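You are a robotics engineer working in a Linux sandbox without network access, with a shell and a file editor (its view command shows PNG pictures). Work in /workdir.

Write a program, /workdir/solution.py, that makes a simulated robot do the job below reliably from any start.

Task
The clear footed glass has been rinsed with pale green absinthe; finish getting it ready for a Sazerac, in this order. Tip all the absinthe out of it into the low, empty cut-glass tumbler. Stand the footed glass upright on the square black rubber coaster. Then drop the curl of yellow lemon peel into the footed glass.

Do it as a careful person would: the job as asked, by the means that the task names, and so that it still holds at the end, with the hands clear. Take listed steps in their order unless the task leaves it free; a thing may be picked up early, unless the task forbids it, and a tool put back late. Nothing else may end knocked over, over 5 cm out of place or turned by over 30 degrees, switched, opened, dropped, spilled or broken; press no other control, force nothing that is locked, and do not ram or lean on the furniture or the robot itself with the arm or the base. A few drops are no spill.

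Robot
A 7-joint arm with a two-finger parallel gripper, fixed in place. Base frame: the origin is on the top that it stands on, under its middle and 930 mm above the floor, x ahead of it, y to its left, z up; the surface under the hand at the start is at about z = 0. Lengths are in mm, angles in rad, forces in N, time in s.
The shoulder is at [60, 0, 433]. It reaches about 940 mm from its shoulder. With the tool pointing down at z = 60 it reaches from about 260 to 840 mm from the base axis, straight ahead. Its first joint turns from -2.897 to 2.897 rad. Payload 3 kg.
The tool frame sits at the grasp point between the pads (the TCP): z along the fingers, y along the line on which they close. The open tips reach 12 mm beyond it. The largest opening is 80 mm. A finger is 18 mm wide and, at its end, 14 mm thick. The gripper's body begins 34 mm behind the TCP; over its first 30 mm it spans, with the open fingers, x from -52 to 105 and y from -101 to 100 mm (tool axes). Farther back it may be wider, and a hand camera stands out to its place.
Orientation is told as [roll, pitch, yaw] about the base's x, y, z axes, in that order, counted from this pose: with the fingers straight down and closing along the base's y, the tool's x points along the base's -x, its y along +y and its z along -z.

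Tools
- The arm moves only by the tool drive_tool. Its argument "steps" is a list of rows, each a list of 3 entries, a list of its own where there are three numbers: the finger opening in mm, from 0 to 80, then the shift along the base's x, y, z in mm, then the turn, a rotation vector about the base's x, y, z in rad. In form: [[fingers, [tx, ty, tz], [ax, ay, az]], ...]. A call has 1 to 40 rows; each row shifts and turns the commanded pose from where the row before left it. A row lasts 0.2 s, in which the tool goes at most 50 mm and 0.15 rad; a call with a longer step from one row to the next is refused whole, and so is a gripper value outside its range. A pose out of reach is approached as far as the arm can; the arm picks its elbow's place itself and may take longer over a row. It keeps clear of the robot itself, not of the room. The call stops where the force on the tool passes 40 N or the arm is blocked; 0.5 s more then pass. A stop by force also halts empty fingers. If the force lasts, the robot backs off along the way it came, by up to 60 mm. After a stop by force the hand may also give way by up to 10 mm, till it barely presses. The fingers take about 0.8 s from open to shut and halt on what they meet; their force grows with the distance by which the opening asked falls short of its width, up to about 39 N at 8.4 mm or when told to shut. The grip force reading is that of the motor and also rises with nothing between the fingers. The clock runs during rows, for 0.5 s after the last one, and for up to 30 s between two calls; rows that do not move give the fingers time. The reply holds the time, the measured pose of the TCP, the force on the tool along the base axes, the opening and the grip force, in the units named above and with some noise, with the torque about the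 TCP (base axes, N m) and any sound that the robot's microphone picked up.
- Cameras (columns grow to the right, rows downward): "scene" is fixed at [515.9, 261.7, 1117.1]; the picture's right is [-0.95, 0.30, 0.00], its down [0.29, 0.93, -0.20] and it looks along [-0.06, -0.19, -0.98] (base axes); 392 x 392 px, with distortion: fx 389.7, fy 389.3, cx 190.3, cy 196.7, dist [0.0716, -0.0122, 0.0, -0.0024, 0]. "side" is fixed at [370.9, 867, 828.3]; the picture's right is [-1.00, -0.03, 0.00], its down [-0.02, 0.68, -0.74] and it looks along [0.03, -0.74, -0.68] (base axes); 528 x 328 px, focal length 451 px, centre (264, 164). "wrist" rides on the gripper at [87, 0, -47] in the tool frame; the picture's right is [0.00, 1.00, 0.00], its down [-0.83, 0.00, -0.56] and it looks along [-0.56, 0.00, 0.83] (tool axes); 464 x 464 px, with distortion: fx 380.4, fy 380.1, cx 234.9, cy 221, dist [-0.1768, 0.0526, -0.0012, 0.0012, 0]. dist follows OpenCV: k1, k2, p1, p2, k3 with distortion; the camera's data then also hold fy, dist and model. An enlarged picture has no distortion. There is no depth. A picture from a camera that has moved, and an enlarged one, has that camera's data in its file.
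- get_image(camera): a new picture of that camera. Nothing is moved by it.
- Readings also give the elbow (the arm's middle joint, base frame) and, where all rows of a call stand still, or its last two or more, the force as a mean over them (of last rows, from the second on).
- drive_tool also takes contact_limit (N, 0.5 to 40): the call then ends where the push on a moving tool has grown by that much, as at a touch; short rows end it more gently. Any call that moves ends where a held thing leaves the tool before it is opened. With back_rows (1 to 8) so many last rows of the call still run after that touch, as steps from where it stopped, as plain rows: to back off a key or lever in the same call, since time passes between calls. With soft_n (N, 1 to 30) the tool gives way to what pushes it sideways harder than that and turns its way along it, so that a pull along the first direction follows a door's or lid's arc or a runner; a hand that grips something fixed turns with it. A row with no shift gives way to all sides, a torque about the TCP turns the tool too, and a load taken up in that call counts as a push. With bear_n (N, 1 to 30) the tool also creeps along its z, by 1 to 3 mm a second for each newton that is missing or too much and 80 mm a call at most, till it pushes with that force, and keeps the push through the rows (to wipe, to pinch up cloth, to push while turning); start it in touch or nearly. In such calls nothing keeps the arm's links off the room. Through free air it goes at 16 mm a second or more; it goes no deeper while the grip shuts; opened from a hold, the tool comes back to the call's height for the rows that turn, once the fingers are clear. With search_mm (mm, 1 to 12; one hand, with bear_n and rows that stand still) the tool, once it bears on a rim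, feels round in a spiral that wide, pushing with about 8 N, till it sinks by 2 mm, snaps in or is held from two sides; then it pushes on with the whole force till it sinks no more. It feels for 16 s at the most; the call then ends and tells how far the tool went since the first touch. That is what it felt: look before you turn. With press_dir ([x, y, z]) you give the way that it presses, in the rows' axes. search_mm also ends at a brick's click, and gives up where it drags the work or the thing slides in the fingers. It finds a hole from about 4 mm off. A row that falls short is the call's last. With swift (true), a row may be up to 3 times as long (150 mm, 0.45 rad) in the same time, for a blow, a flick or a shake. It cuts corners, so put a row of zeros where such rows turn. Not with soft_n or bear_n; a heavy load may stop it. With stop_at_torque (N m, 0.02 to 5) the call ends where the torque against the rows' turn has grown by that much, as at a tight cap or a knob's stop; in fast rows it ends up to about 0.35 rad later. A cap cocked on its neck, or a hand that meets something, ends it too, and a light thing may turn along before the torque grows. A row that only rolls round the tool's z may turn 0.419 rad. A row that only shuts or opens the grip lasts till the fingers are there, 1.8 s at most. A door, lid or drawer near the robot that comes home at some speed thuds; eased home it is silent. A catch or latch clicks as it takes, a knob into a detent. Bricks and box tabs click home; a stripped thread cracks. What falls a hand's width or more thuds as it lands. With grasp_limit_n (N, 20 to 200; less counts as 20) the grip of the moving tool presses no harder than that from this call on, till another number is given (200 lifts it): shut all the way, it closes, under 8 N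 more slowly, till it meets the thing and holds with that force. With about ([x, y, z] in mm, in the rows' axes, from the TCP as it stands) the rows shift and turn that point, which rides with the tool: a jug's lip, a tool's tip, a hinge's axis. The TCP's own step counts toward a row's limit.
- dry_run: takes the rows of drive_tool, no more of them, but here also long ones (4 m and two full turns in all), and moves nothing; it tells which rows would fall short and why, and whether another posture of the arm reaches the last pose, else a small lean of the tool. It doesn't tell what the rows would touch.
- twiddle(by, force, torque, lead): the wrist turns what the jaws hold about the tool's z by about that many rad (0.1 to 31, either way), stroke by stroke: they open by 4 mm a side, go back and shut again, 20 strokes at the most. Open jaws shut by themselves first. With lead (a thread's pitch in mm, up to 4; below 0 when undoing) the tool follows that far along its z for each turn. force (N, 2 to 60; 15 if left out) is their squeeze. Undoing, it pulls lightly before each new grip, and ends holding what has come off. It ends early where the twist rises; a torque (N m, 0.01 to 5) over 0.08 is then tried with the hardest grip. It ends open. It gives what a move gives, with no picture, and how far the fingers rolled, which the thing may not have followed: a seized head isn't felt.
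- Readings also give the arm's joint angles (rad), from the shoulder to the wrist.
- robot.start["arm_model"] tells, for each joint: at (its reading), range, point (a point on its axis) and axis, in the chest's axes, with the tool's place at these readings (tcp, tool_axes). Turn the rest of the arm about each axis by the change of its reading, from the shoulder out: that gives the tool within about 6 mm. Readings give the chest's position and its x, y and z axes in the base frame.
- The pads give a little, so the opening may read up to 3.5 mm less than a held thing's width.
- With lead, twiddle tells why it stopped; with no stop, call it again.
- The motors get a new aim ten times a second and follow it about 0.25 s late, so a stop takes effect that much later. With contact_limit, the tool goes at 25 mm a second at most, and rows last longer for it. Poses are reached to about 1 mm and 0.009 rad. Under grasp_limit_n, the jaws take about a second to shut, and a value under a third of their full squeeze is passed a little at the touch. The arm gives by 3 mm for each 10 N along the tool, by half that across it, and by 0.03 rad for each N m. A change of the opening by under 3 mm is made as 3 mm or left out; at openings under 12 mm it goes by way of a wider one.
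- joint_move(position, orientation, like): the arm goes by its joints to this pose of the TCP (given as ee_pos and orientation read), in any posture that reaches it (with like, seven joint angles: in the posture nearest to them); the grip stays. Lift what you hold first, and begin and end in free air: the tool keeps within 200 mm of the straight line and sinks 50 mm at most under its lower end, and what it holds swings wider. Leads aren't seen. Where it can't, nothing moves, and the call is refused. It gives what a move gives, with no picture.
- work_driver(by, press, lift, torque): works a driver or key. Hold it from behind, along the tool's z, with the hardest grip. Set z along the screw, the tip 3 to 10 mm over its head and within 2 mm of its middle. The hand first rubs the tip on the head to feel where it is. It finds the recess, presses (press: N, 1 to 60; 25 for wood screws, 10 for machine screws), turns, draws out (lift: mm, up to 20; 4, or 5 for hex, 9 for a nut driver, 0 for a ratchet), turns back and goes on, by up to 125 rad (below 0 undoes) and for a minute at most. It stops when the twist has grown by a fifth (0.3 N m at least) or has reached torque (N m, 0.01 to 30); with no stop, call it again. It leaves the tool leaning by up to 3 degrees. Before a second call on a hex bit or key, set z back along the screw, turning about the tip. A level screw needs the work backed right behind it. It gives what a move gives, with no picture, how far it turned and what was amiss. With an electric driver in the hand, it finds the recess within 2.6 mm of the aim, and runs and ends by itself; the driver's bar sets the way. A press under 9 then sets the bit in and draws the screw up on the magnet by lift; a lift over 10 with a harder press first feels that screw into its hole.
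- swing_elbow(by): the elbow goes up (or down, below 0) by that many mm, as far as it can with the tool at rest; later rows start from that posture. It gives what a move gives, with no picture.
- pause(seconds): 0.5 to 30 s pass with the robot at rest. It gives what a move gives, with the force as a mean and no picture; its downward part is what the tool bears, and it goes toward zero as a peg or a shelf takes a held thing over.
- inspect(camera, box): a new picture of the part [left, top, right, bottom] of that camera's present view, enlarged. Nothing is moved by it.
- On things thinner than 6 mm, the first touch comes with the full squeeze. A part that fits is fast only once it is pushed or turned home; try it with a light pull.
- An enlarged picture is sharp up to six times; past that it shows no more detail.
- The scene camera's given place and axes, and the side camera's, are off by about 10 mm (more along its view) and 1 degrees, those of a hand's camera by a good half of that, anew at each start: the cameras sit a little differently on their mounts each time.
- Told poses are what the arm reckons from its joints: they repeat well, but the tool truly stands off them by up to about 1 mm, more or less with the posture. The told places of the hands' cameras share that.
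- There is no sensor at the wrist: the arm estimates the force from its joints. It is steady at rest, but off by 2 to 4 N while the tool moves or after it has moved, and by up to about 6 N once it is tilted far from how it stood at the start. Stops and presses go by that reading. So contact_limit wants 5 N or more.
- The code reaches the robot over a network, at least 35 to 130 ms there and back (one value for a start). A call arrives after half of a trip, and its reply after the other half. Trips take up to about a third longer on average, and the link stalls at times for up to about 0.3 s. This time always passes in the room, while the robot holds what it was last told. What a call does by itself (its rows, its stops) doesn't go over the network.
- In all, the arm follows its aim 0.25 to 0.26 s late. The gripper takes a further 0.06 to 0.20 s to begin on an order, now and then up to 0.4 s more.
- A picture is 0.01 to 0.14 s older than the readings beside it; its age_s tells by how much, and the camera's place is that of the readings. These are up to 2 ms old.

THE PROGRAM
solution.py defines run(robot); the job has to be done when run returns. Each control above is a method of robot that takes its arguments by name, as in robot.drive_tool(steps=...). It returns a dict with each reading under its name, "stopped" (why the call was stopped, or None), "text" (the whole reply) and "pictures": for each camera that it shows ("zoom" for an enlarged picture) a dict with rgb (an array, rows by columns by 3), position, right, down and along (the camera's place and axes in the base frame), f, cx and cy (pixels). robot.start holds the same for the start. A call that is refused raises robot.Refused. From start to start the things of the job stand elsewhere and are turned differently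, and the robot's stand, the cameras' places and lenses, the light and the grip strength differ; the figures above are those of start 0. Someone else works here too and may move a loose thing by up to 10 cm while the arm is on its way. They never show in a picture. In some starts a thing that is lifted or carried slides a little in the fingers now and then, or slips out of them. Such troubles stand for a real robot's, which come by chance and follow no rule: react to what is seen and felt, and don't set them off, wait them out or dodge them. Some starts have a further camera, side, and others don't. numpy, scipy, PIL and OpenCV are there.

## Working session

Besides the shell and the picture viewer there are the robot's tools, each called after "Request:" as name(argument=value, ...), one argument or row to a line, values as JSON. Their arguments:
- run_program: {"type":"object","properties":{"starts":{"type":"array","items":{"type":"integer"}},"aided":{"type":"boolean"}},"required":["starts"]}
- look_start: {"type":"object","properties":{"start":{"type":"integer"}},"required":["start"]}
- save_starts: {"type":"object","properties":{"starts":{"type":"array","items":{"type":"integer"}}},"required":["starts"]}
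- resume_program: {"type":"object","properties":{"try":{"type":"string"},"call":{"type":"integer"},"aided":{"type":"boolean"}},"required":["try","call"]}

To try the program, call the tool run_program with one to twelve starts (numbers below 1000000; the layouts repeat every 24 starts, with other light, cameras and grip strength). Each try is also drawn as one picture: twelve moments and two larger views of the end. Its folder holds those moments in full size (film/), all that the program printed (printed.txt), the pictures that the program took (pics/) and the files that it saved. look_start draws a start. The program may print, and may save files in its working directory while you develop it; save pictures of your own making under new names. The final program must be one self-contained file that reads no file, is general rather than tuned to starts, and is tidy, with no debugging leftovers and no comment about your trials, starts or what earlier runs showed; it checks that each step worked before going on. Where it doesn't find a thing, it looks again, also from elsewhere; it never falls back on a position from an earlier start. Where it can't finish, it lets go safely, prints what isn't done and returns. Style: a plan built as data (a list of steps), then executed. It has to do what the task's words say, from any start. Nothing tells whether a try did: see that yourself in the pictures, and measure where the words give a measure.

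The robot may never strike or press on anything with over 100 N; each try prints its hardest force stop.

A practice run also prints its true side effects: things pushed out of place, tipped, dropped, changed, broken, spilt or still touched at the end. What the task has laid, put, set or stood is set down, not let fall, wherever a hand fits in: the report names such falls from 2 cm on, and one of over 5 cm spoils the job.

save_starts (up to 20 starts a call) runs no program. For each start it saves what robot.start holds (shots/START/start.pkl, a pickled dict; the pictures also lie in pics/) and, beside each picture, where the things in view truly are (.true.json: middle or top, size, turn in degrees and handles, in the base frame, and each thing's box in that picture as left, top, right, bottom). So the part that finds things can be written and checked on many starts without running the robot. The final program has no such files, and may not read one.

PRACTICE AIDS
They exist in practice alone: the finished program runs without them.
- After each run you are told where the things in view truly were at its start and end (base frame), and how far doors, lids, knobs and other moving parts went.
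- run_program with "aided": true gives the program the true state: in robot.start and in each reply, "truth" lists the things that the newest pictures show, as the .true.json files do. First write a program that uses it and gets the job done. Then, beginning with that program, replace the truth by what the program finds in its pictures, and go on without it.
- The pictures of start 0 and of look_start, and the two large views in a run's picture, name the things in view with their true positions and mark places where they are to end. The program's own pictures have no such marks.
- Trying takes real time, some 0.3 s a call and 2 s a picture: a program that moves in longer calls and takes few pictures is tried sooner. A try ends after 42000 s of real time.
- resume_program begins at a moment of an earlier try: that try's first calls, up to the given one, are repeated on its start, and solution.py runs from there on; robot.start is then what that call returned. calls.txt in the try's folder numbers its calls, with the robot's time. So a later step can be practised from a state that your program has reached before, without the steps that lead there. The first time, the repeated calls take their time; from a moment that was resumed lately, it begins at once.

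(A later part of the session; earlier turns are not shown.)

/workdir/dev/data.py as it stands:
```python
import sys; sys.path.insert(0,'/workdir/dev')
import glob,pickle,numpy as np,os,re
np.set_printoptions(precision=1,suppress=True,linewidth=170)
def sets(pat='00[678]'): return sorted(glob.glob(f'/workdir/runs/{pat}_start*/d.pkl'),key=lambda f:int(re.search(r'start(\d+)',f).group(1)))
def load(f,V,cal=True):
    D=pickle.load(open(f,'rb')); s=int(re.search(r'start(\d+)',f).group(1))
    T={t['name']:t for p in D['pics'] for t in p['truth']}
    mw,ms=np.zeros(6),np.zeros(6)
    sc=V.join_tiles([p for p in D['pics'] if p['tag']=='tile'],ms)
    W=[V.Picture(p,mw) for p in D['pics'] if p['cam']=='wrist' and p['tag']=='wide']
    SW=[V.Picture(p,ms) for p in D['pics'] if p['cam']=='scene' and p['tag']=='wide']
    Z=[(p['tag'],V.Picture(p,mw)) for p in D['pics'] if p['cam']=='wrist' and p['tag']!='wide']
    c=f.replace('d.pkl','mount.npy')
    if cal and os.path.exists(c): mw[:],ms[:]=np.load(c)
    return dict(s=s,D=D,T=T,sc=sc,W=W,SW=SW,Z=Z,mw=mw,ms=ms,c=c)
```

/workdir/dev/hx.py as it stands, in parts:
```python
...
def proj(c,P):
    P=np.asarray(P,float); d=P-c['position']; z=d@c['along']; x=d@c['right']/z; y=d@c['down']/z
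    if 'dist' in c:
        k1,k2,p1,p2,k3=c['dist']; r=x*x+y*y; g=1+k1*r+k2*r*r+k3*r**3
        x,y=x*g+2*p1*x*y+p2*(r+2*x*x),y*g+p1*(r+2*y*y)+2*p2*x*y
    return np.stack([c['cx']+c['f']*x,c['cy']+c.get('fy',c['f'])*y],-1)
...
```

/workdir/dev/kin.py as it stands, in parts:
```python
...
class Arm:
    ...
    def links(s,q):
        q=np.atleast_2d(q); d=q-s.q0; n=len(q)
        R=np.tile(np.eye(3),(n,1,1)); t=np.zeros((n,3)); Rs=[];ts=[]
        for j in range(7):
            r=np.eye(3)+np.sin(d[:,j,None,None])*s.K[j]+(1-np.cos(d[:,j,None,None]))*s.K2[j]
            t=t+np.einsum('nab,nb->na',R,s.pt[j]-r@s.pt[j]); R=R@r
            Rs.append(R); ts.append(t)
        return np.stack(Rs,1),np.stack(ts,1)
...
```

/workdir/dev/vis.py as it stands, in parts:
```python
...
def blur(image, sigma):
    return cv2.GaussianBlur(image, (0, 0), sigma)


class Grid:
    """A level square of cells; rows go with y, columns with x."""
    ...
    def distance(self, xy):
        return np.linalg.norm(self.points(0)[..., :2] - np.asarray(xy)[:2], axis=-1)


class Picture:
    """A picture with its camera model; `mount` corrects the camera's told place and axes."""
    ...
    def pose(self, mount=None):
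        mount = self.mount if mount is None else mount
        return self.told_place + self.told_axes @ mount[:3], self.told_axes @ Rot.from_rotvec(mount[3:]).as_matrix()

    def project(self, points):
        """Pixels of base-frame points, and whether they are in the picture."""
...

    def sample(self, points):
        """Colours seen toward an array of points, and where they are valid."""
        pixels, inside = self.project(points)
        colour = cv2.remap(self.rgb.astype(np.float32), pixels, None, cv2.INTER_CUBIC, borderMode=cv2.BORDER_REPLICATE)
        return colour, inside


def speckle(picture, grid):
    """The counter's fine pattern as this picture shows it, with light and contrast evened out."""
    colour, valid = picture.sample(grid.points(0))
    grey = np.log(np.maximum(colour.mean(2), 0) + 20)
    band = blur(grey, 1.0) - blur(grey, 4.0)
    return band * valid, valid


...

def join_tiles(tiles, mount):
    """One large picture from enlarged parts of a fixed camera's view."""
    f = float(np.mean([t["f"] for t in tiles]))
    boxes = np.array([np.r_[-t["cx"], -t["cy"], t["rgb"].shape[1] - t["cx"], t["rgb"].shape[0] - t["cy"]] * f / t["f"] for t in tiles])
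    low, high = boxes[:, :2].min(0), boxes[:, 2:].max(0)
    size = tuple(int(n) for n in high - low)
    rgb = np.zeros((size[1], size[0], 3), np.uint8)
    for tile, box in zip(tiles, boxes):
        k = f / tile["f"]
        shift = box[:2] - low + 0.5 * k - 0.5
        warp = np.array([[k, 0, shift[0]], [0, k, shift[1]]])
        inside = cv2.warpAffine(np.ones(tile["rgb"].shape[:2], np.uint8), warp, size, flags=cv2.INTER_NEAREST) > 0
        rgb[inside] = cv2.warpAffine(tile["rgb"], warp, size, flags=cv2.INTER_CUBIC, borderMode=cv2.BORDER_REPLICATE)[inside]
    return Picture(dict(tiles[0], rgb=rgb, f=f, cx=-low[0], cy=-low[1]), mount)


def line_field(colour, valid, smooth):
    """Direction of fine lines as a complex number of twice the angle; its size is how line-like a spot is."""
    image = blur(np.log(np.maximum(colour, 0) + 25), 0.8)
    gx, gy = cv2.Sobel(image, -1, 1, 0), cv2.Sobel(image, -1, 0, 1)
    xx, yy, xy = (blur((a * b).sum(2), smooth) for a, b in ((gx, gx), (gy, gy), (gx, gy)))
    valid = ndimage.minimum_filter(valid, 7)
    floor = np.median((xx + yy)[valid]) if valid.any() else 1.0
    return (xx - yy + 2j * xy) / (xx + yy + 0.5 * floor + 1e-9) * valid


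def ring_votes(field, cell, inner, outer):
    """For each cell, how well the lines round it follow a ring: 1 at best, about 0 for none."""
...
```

View /workdir/pics/a.png

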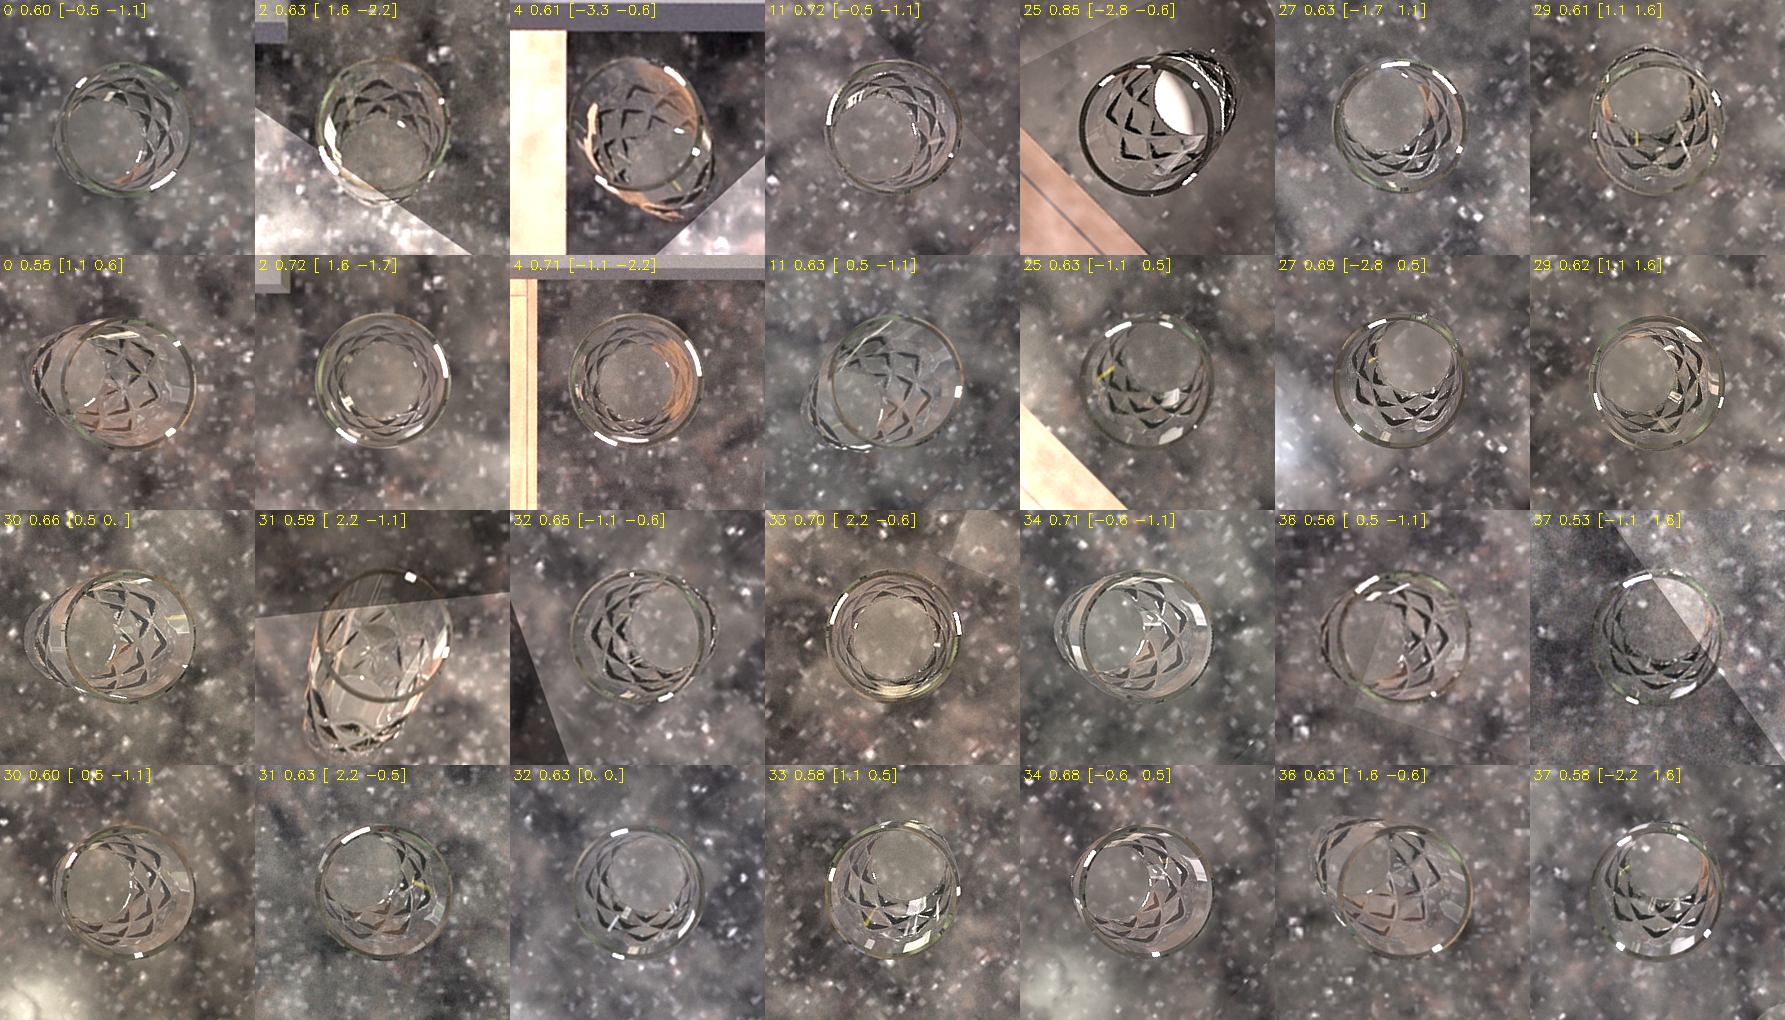

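```bash
cd /workdir; python3 - <<'E'
s=open('dev/vis.py').read()
a=s.index('def join_tiles'); b=s.index('def line_field')
s=s[:a]+'''def join_tiles(tiles, whole):
    """One large picture from enlarged parts of a fixed camera's view, all exposed like the whole view."""
    f = float(np.mean([t["f"] for t in tiles]))
    boxes = np.array([(np.r_[0, 0, t["rgb"].shape[1::-1]] - [t["cx"], t["cy"]] * 2) * f / t["f"] for t in tiles])
    low, high = boxes[:, :2].min(0), boxes[:, 2:].max(0)
    size = tuple(int(n) for n in high - low)
    rgb = np.zeros((size[1], size[0], 3), np.uint8)
    for tile, box in zip(tiles, boxes):
        part = Picture(tile, whole.mount)
        spots = np.dstack(np.meshgrid(*(np.linspace(4, n - 5, 60) for n in part.rgb.shape[1::-1])))
        points = part.on_level(spots, 0)
        gain = np.median((whole.sample(points)[0] + 1) / (part.sample(points)[0] + 1), (0, 1))
        k = f / tile["f"]
        warp = np.c_[k * np.eye(2), box[:2] - low + 0.5 * k - 0.5]
        inside = cv2.warpAffine(np.ones(part.rgb.shape[:2], np.uint8), warp, size, flags=cv2.INTER_NEAREST) > 0
        moved = cv2.warpAffine(part.rgb, warp, size, flags=cv2.INTER_CUBIC, borderMode=cv2.BORDER_REPLICATE)
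        rgb[inside] = np.clip(moved[inside] * gain + 0.5, 0, 255)
    return Picture(dict(tiles[0], rgb=rgb, f=f, cx=-low[0], cy=-low[1]), whole.mount)


'''+s[b:]
s=s.replace('''    def sample(self''','''    def on_level(self, pixels, z):
        """Where the rays of these pixels meet the height z (for pictures with no distortion)."""
        place, axes = self.pose()
        flat = (np.asarray(pixels, float) - self.centre) / self.focal
        rays = np.concatenate([flat, np.ones_like(flat[..., :1])], -1) @ axes.T
        return place + rays * (z - place[2]) / rays[..., 2:]

    def sample(self''')
open('dev/vis.py','w').write(s)
s=open('dev/data.py').read()
s=s.replace("=='tile'],ms)","=='tile'],V.Picture(D['start']['pictures']['scene'],ms))")
open('dev/data.py','w').write(s)
E
cat > /tmp/t.py <<'E'
import sys; sys.path.insert(0,'/workdir/dev')
from data import *; import vis as V,time,cv2
from vis import blur
rows={}
for f in sets():
    d=load(f,V); T=d['T']; sc=d['sc']; c=sc.on_level(sc.centre,0)
    g=V.Grid(c,650,0.8)
    col,val=sc.sample(g.points(82)); S=V.ring_votes(V.line_field(col,val,2.0),g.cell,33,40)
    L=np.log(np.maximum(col,0)+10); gr=L.mean(2); E=blur(np.abs(blur(gr,1.5)-blur(gr,6)),2)
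    dark=val&(gr<np.percentile(gr[val],40))&(col.max(2)>3); ref=np.median(L[dark],0); e0=np.median(E[dark])
    for k in range(10):
        i,j=np.unravel_index(S.argmax(),S.shape); p=g.place(j,i); s=S[i,j]; D=g.distance(p); S[D<40]=0
        if s<0.35: break
        def pos(t):
            P=np.array(t['centre'],float); P[2]=t.get('foot_top_z',[0,P[2]])[1]; return sc.on_level(sc.project(P)[0],82)[:2]
        near=min([k for k in T if 'ice' not in k],key=lambda k:np.linalg.norm(pos(T[k])-p)); dd=np.linalg.norm(pos(T[near])-p)
        ins=L[D<30]-ref; out=L[(D>55)&(D<75)]-ref
        green=np.percentile(blur(L[...,1]-(L[...,0]+L[...,2])/2,3)[D<32],85)-(ref[1]-(ref[0]+ref[2])/2); red=np.percentile(ins[:,0]-ins[:,1],80)
        rows.setdefault(near if dd<10 else 'other',[]).append([s,green,red,np.median(ins),np.median(out),np.median(E[D<25])/e0,dd,d['s']])
np.set_printoptions(precision=2)
for k,v in rows.items():
    v=np.array(v); print(k,len(v),v.min(0),v.max(0))
v=np.array(rows['other']); print(v[(v[:,3]<0.9)&(v[:,4]<0.7)])
E
python3 /tmp/t.py
```

```text
footed glass 14 [ 0.74  0.11 -0.03  0.3  -0.04  0.84  0.15  0.  ] [ 0.87  0.13  0.03  0.65  0.23  1.38  2.74 37.  ]
rubber coaster 14 [ 0.44 -0.01 -0.05  0.19  0.01  0.04  0.11  0.  ] [ 0.84  0.04 -0.    0.36  0.17  0.15  9.96 37.  ]
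other 86 [ 0.36 -0.05 -0.08 -1.29 -1.78  0.   11.99  0.  ] [  0.97   0.14   0.62   1.71   1.39   3.53 697.66  37.  ]
cut-glass tumbler 14 [ 0.5   0.    0.01  0.08 -0.08  0.86  0.29  0.  ] [ 0.83  0.02  0.07  0.74  0.48  4.71  2.18 37.  ]
cream gift box 2 [ 0.43  0.03 -0.01  1.51 -0.31  0.03  1.28 11.  ] [ 0.47  0.05  0.05  1.51 -0.23  0.04  3.25 32.  ]
mixing glass 4 [ 0.72 -0.05  0.49  0.74 -0.03  1.75  5.34 25.  ] [ 0.78 -0.04  0.51  0.79  0.18  1.94  8.3  36.  ]
small white dish 3 [ 0.6   0.   -0.07  1.29 -0.29  0.04  1.5  31.  ] [ 0.96  0.04 -0.04  1.65  0.03  0.26  2.29 36.  ]
[[  0.8   -0.04   0.54   0.78   0.24   1.88  12.79   0.  ]
 [  0.6    0.02  -0.     0.51   0.48   0.16 485.89   0.  ]
 [  0.36  -0.     0.2    0.76   0.66   0.39 606.49   0.  ]
 [  0.75  -0.05   0.53   0.74   0.16   1.88  16.32   2.  ]
 [  0.47  -0.01  -0.06   0.26   0.53   0.45 383.69   2.  ]
 [  0.47   0.03   0.03   0.27  -0.28   0.54 349.94   2.  ]
 [  0.39   0.14   0.08   0.37   0.37   0.4  379.32   2.  ]
 [  0.79  -0.05   0.5    0.75   0.09   1.87  11.99   4.  ]
 [  0.48  -0.01  -0.07   0.39   0.54   0.52 164.53   4.  ]
 [  0.45   0.06  -0.03   0.29   0.55   0.14 665.21   4.  ]
 [  0.4    0.01   0.21   0.78   0.62   0.34 358.4    4.  ]
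 [  0.89   0.02  -0.02   0.71   0.59   0.3  298.34  11.  ]
 [  0.63   0.04   0.07  -1.    -0.34   3.23 107.29  11.  ]
 [  0.43   0.11   0.06   0.27   0.55   0.18 211.92  11.  ]
 [  0.65   0.07  -0.05   0.15   0.48   0.22 444.9   25.  ]
 [  0.46  -0.02  -0.05   0.24   0.54   1.76 382.45  25.  ]
 [  0.44  -0.01   0.19   0.77   0.49   0.27 502.04  25.  ]
 [  0.41   0.02  -0.02   0.34  -0.     0.07 367.52  25.  ]
 [  0.68  -0.03   0.42   0.72   0.05   2.22  26.75  27.  ]
 [  0.47   0.05   0.01   0.43  -0.11   0.64 307.92  27.  ]
 [  0.82   0.07  -0.05   0.07   0.48   0.18 640.59  29.  ]
 [  0.47  -0.    -0.02   0.44   0.11   0.08 196.9   29.  ]
 [  0.44  -0.03  -0.05  -0.24   0.52   2.35 542.33  29.  ]
 [  0.65  -0.04   0.43   0.89   0.36   2.26  35.99  30.  ]
 [  0.39   0.07   0.05   0.78   0.26   0.07 198.01  30.  ]
 [  0.38  -0.05   0.62   0.58   0.26   1.31  79.63  30.  ]
 [  0.38   0.02   0.07  -1.29  -1.46   3.53 406.45  30.  ]
 [  0.75  -0.04   0.54   0.73  -0.03   1.93  12.06  31.  ]
 [  0.41   0.06  -0.03   0.09  -0.45   0.67  57.82  31.  ]
 [  0.55   0.04   0.08  -1.2   -0.65   3.19 101.86  32.  ]
 [  0.7   -0.04   0.47   0.73  -0.02   1.79  15.91  33.  ]
 [  0.49  -0.01  -0.05   0.66   0.68   1.85 230.65  33.  ]
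 [  0.7   -0.04   0.43   0.88   0.17   1.93  26.43  34.  ]
 [  0.41   0.04   0.12   0.33  -0.11   3.34 267.78  34.  ]
 [  0.41  -0.01   0.02   0.75   0.58   0.09 273.42  34.  ]
 [  0.39  -0.01   0.02   0.61   0.68   0.08 235.21  34.  ]
 [  0.38   0.01  -0.02   0.45   0.21   0.07 123.45  34.  ]
 [  0.78  -0.    -0.01   0.7    0.66   0.4  382.64  36.  ]
 [  0.44  -0.03   0.     0.49   0.6    0.13 311.02  36.  ]
 [  0.43   0.01  -0.04   0.24   0.38   0.99 193.18  36.  ]
 [  0.4    0.05   0.01   0.19  -0.24   0.51  87.53  36.  ]
 [  0.4   -0.03  -0.03   0.36   0.38   1.07 396.39  37.  ]]
```

```bash
cd /workdir; cat > /tmp/t.py <<'E'
import sys; sys.path.insert(0,'/workdir/dev')
from data import *; import vis as V,time,cv2
from vis import blur
from scipy import ndimage
ims=[]
for f in [sets()[k] for k in (1,7,10)]:
    d=load(f,V); T=d['T']; t0=time.time()
    c=np.mean([d['T'][k]['centre'] for k in('footed glass','cut-glass tumbler','rubber coaster','lemon peel')],0)
    g=V.Grid(c,600,1.5); P=d['W']+[d['sc']]
    S=[V.speckle(p,g) for p in P]; sg=4
    N=[b/np.sqrt(blur(b*b,sg)+1e-5) for b,v in S]
    best=np.zeros((len(P),g.size,g.size),np.float32)
    for i in range(len(P)):
        for j in range(i):
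            n=blur(N[i]*N[j],sg)/np.sqrt(blur(N[i]**2,sg)*blur(N[j]**2,sg)+1e-6); best[i]=np.maximum(best[i],n); best[j]=np.maximum(best[j],n)
    bare=best>0.7
    G=V.Grid(c,600,6); Hs=np.arange(10,320,10); occ=[]
    for z in Hs:
        X=G.points(z); free=np.zeros(X.shape[:2],int)
        for p,b in zip(P,bare):
            pl=p.pose()[0]; q=pl[:2]+(X[...,:2]-pl[:2])*pl[2]/(pl[2]-z); u=((q-g.corner)/g.cell).astype(np.float32)
            free+=cv2.remap(b.astype(np.uint8),u,None,cv2.INTER_NEAREST)
        occ.append(free<1)
    Hm=np.cumprod(occ,0).sum(0)*10
    print(time.time()-t0)
    col=np.clip(d['sc'].sample(g.points(0))[0]*1.5,0,255).astype(np.uint8)[...,::-1]
    R=lambda a:cv2.resize(a,(450,450),interpolation=cv2.INTER_AREA)
    ims.append(np.hstack([R(col),R(np.dstack([np.clip(best[-1],0,1)*255]*3).astype(np.uint8)),R(np.dstack([np.clip(best.max(0),0,1)*255]*3).astype(np.uint8)),R(cv2.applyColorMap((Hm*0.8).astype(np.uint8),cv2.COLORMAP_JET))]))
cv2.imwrite('pics/a.png',np.vstack(ims))
E
python3 /tmp/t.py
```

```text
0.5108428001403809
0.7122552394866943
0.6849722862243652
```

View /workdir/pics/a.png

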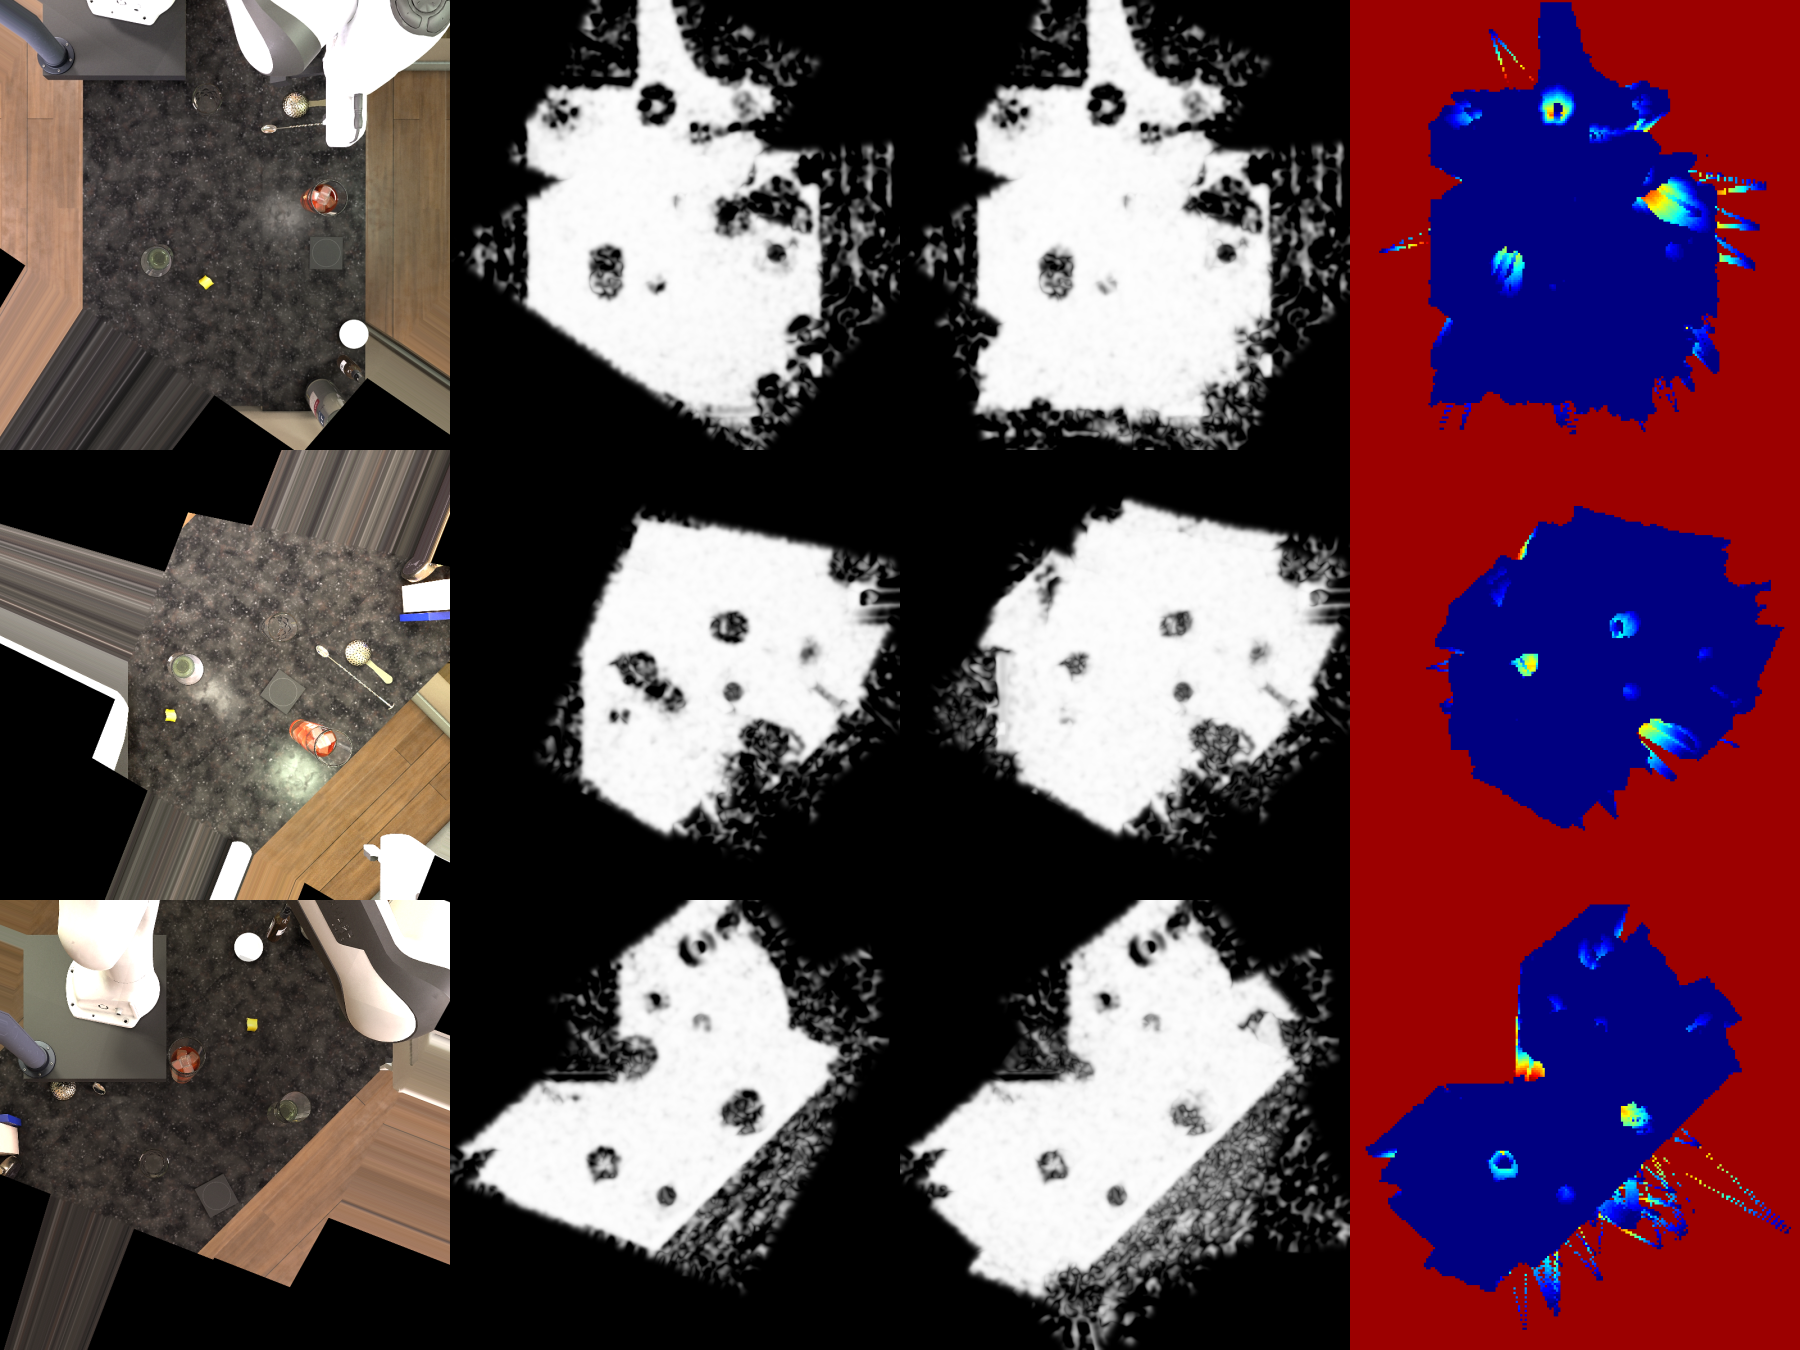

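```bash
cd /workdir
cat > /tmp/t.py <<'E'
import sys; sys.path.insert(0,'/workdir/dev')
from hx import *; import cv2,vis as V
from data import load
D=pickle.load(open('runs/004_start12/d.pkl','rb')); A=Arm(D['start'])
R0,t0=A.links(np.zeros(7))
L={4:[(0,55,700,58),(0,78,700,52),(0,0,480,60),(0,50,520,50),(0,82,570,32),(0,90,620,32),(0,92,655,36)],
   5:[(0,0,700,52),(0,-10,700,50),(-45,0,700,52),(-88,0,675,50),(-88,0,715,52),(-88,0,745,48)],
   6:[(-88,0,775,46),(-88,50,783,27),(-88,68,783,21)]}
def box(lo,hi):
    P=np.array([[(lo,hi)[i][0],(lo,hi)[j][1],(lo,hi)[k][2]] for i in(0,1) for j in(0,1) for k in(0,1)],float)
    return [(P[a],P[b]) for a in range(8) for b in range(a) if bin(a^b).count('1')==1]
ims=[]
for k in (2,4,5,3,6):
    c=D['pics'][k]; im=cv2.resize(c['rgb'][...,::-1],None,fx=1.5,fy=1.5,interpolation=cv2.INTER_CUBIC)
    R,t=A.links(c['q']); p,Rt=c['tool']
    # align on the TCP as seen
    seen={2:(250,84),4:(250,88),5:(290,8),3:(305,218),6:(306,212)}[k]; off=np.array(seen)-proj(c,p+Rt[:,2]*3)
    pr=lambda P:tuple(((proj(c,P)+off)*1.5).astype(int))
    for j,S in L.items():
        for s in S:
            P=R[0,j]@(R0[0,j].T@(np.array(s[:3])+[60,0,433]-t0[0,j]))+t[0,j]
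            cv2.circle(im,pr(P),int(1.5*s[3]*c['f']/((P-c['position'])@c['along'])),(0,0,255),1)
    for lo,hi in [((-21,-101,-95),(21,101,-34)),((-52,-14,-72),(-24,14,-38)),((-9,40,-6),(9,54,12)),((-9,-54,-6),(9,-40,12))]:
        for a,b in box(lo,hi): cv2.line(im,pr(p+Rt@a),pr(p+Rt@b),(255,0,0),1)
    for x in ((87,0,-47),(93,0,-56),(25,0,-100)): cv2.circle(im,pr(p+Rt@np.array(x)),3,(0,255,0),-1)
    ims.append(im)
M=np.zeros((1080,1764,3),np.uint8); M[:588]=np.hstack(ims[:3]); M[588:,:1584]=np.hstack(ims[3:]); cv2.imwrite('pics/a.png',M)
d=load('runs/007_start36/d.pkl',V); d2=load('runs/006_start4/d.pkl',V); out=[]
for pic,c in (([z for n,z in d['Z'] if n.startswith('lem')][0],(150,220)),(d['W'][-1],(150,220)),(d2['W'][-1],(-150,200))):
    g=V.Grid(c,60,0.25); im=np.clip(pic.sample(g.points(100))[0]*1.5,0,255).astype(np.uint8)[...,::-1].copy(); im[::40,::4]=255; im[::4,::40]=255; out.append(im)
cv2.imwrite('pics/b.png',np.hstack(out))
E
python3 /tmp/t.py
```

```text
(no output)
```

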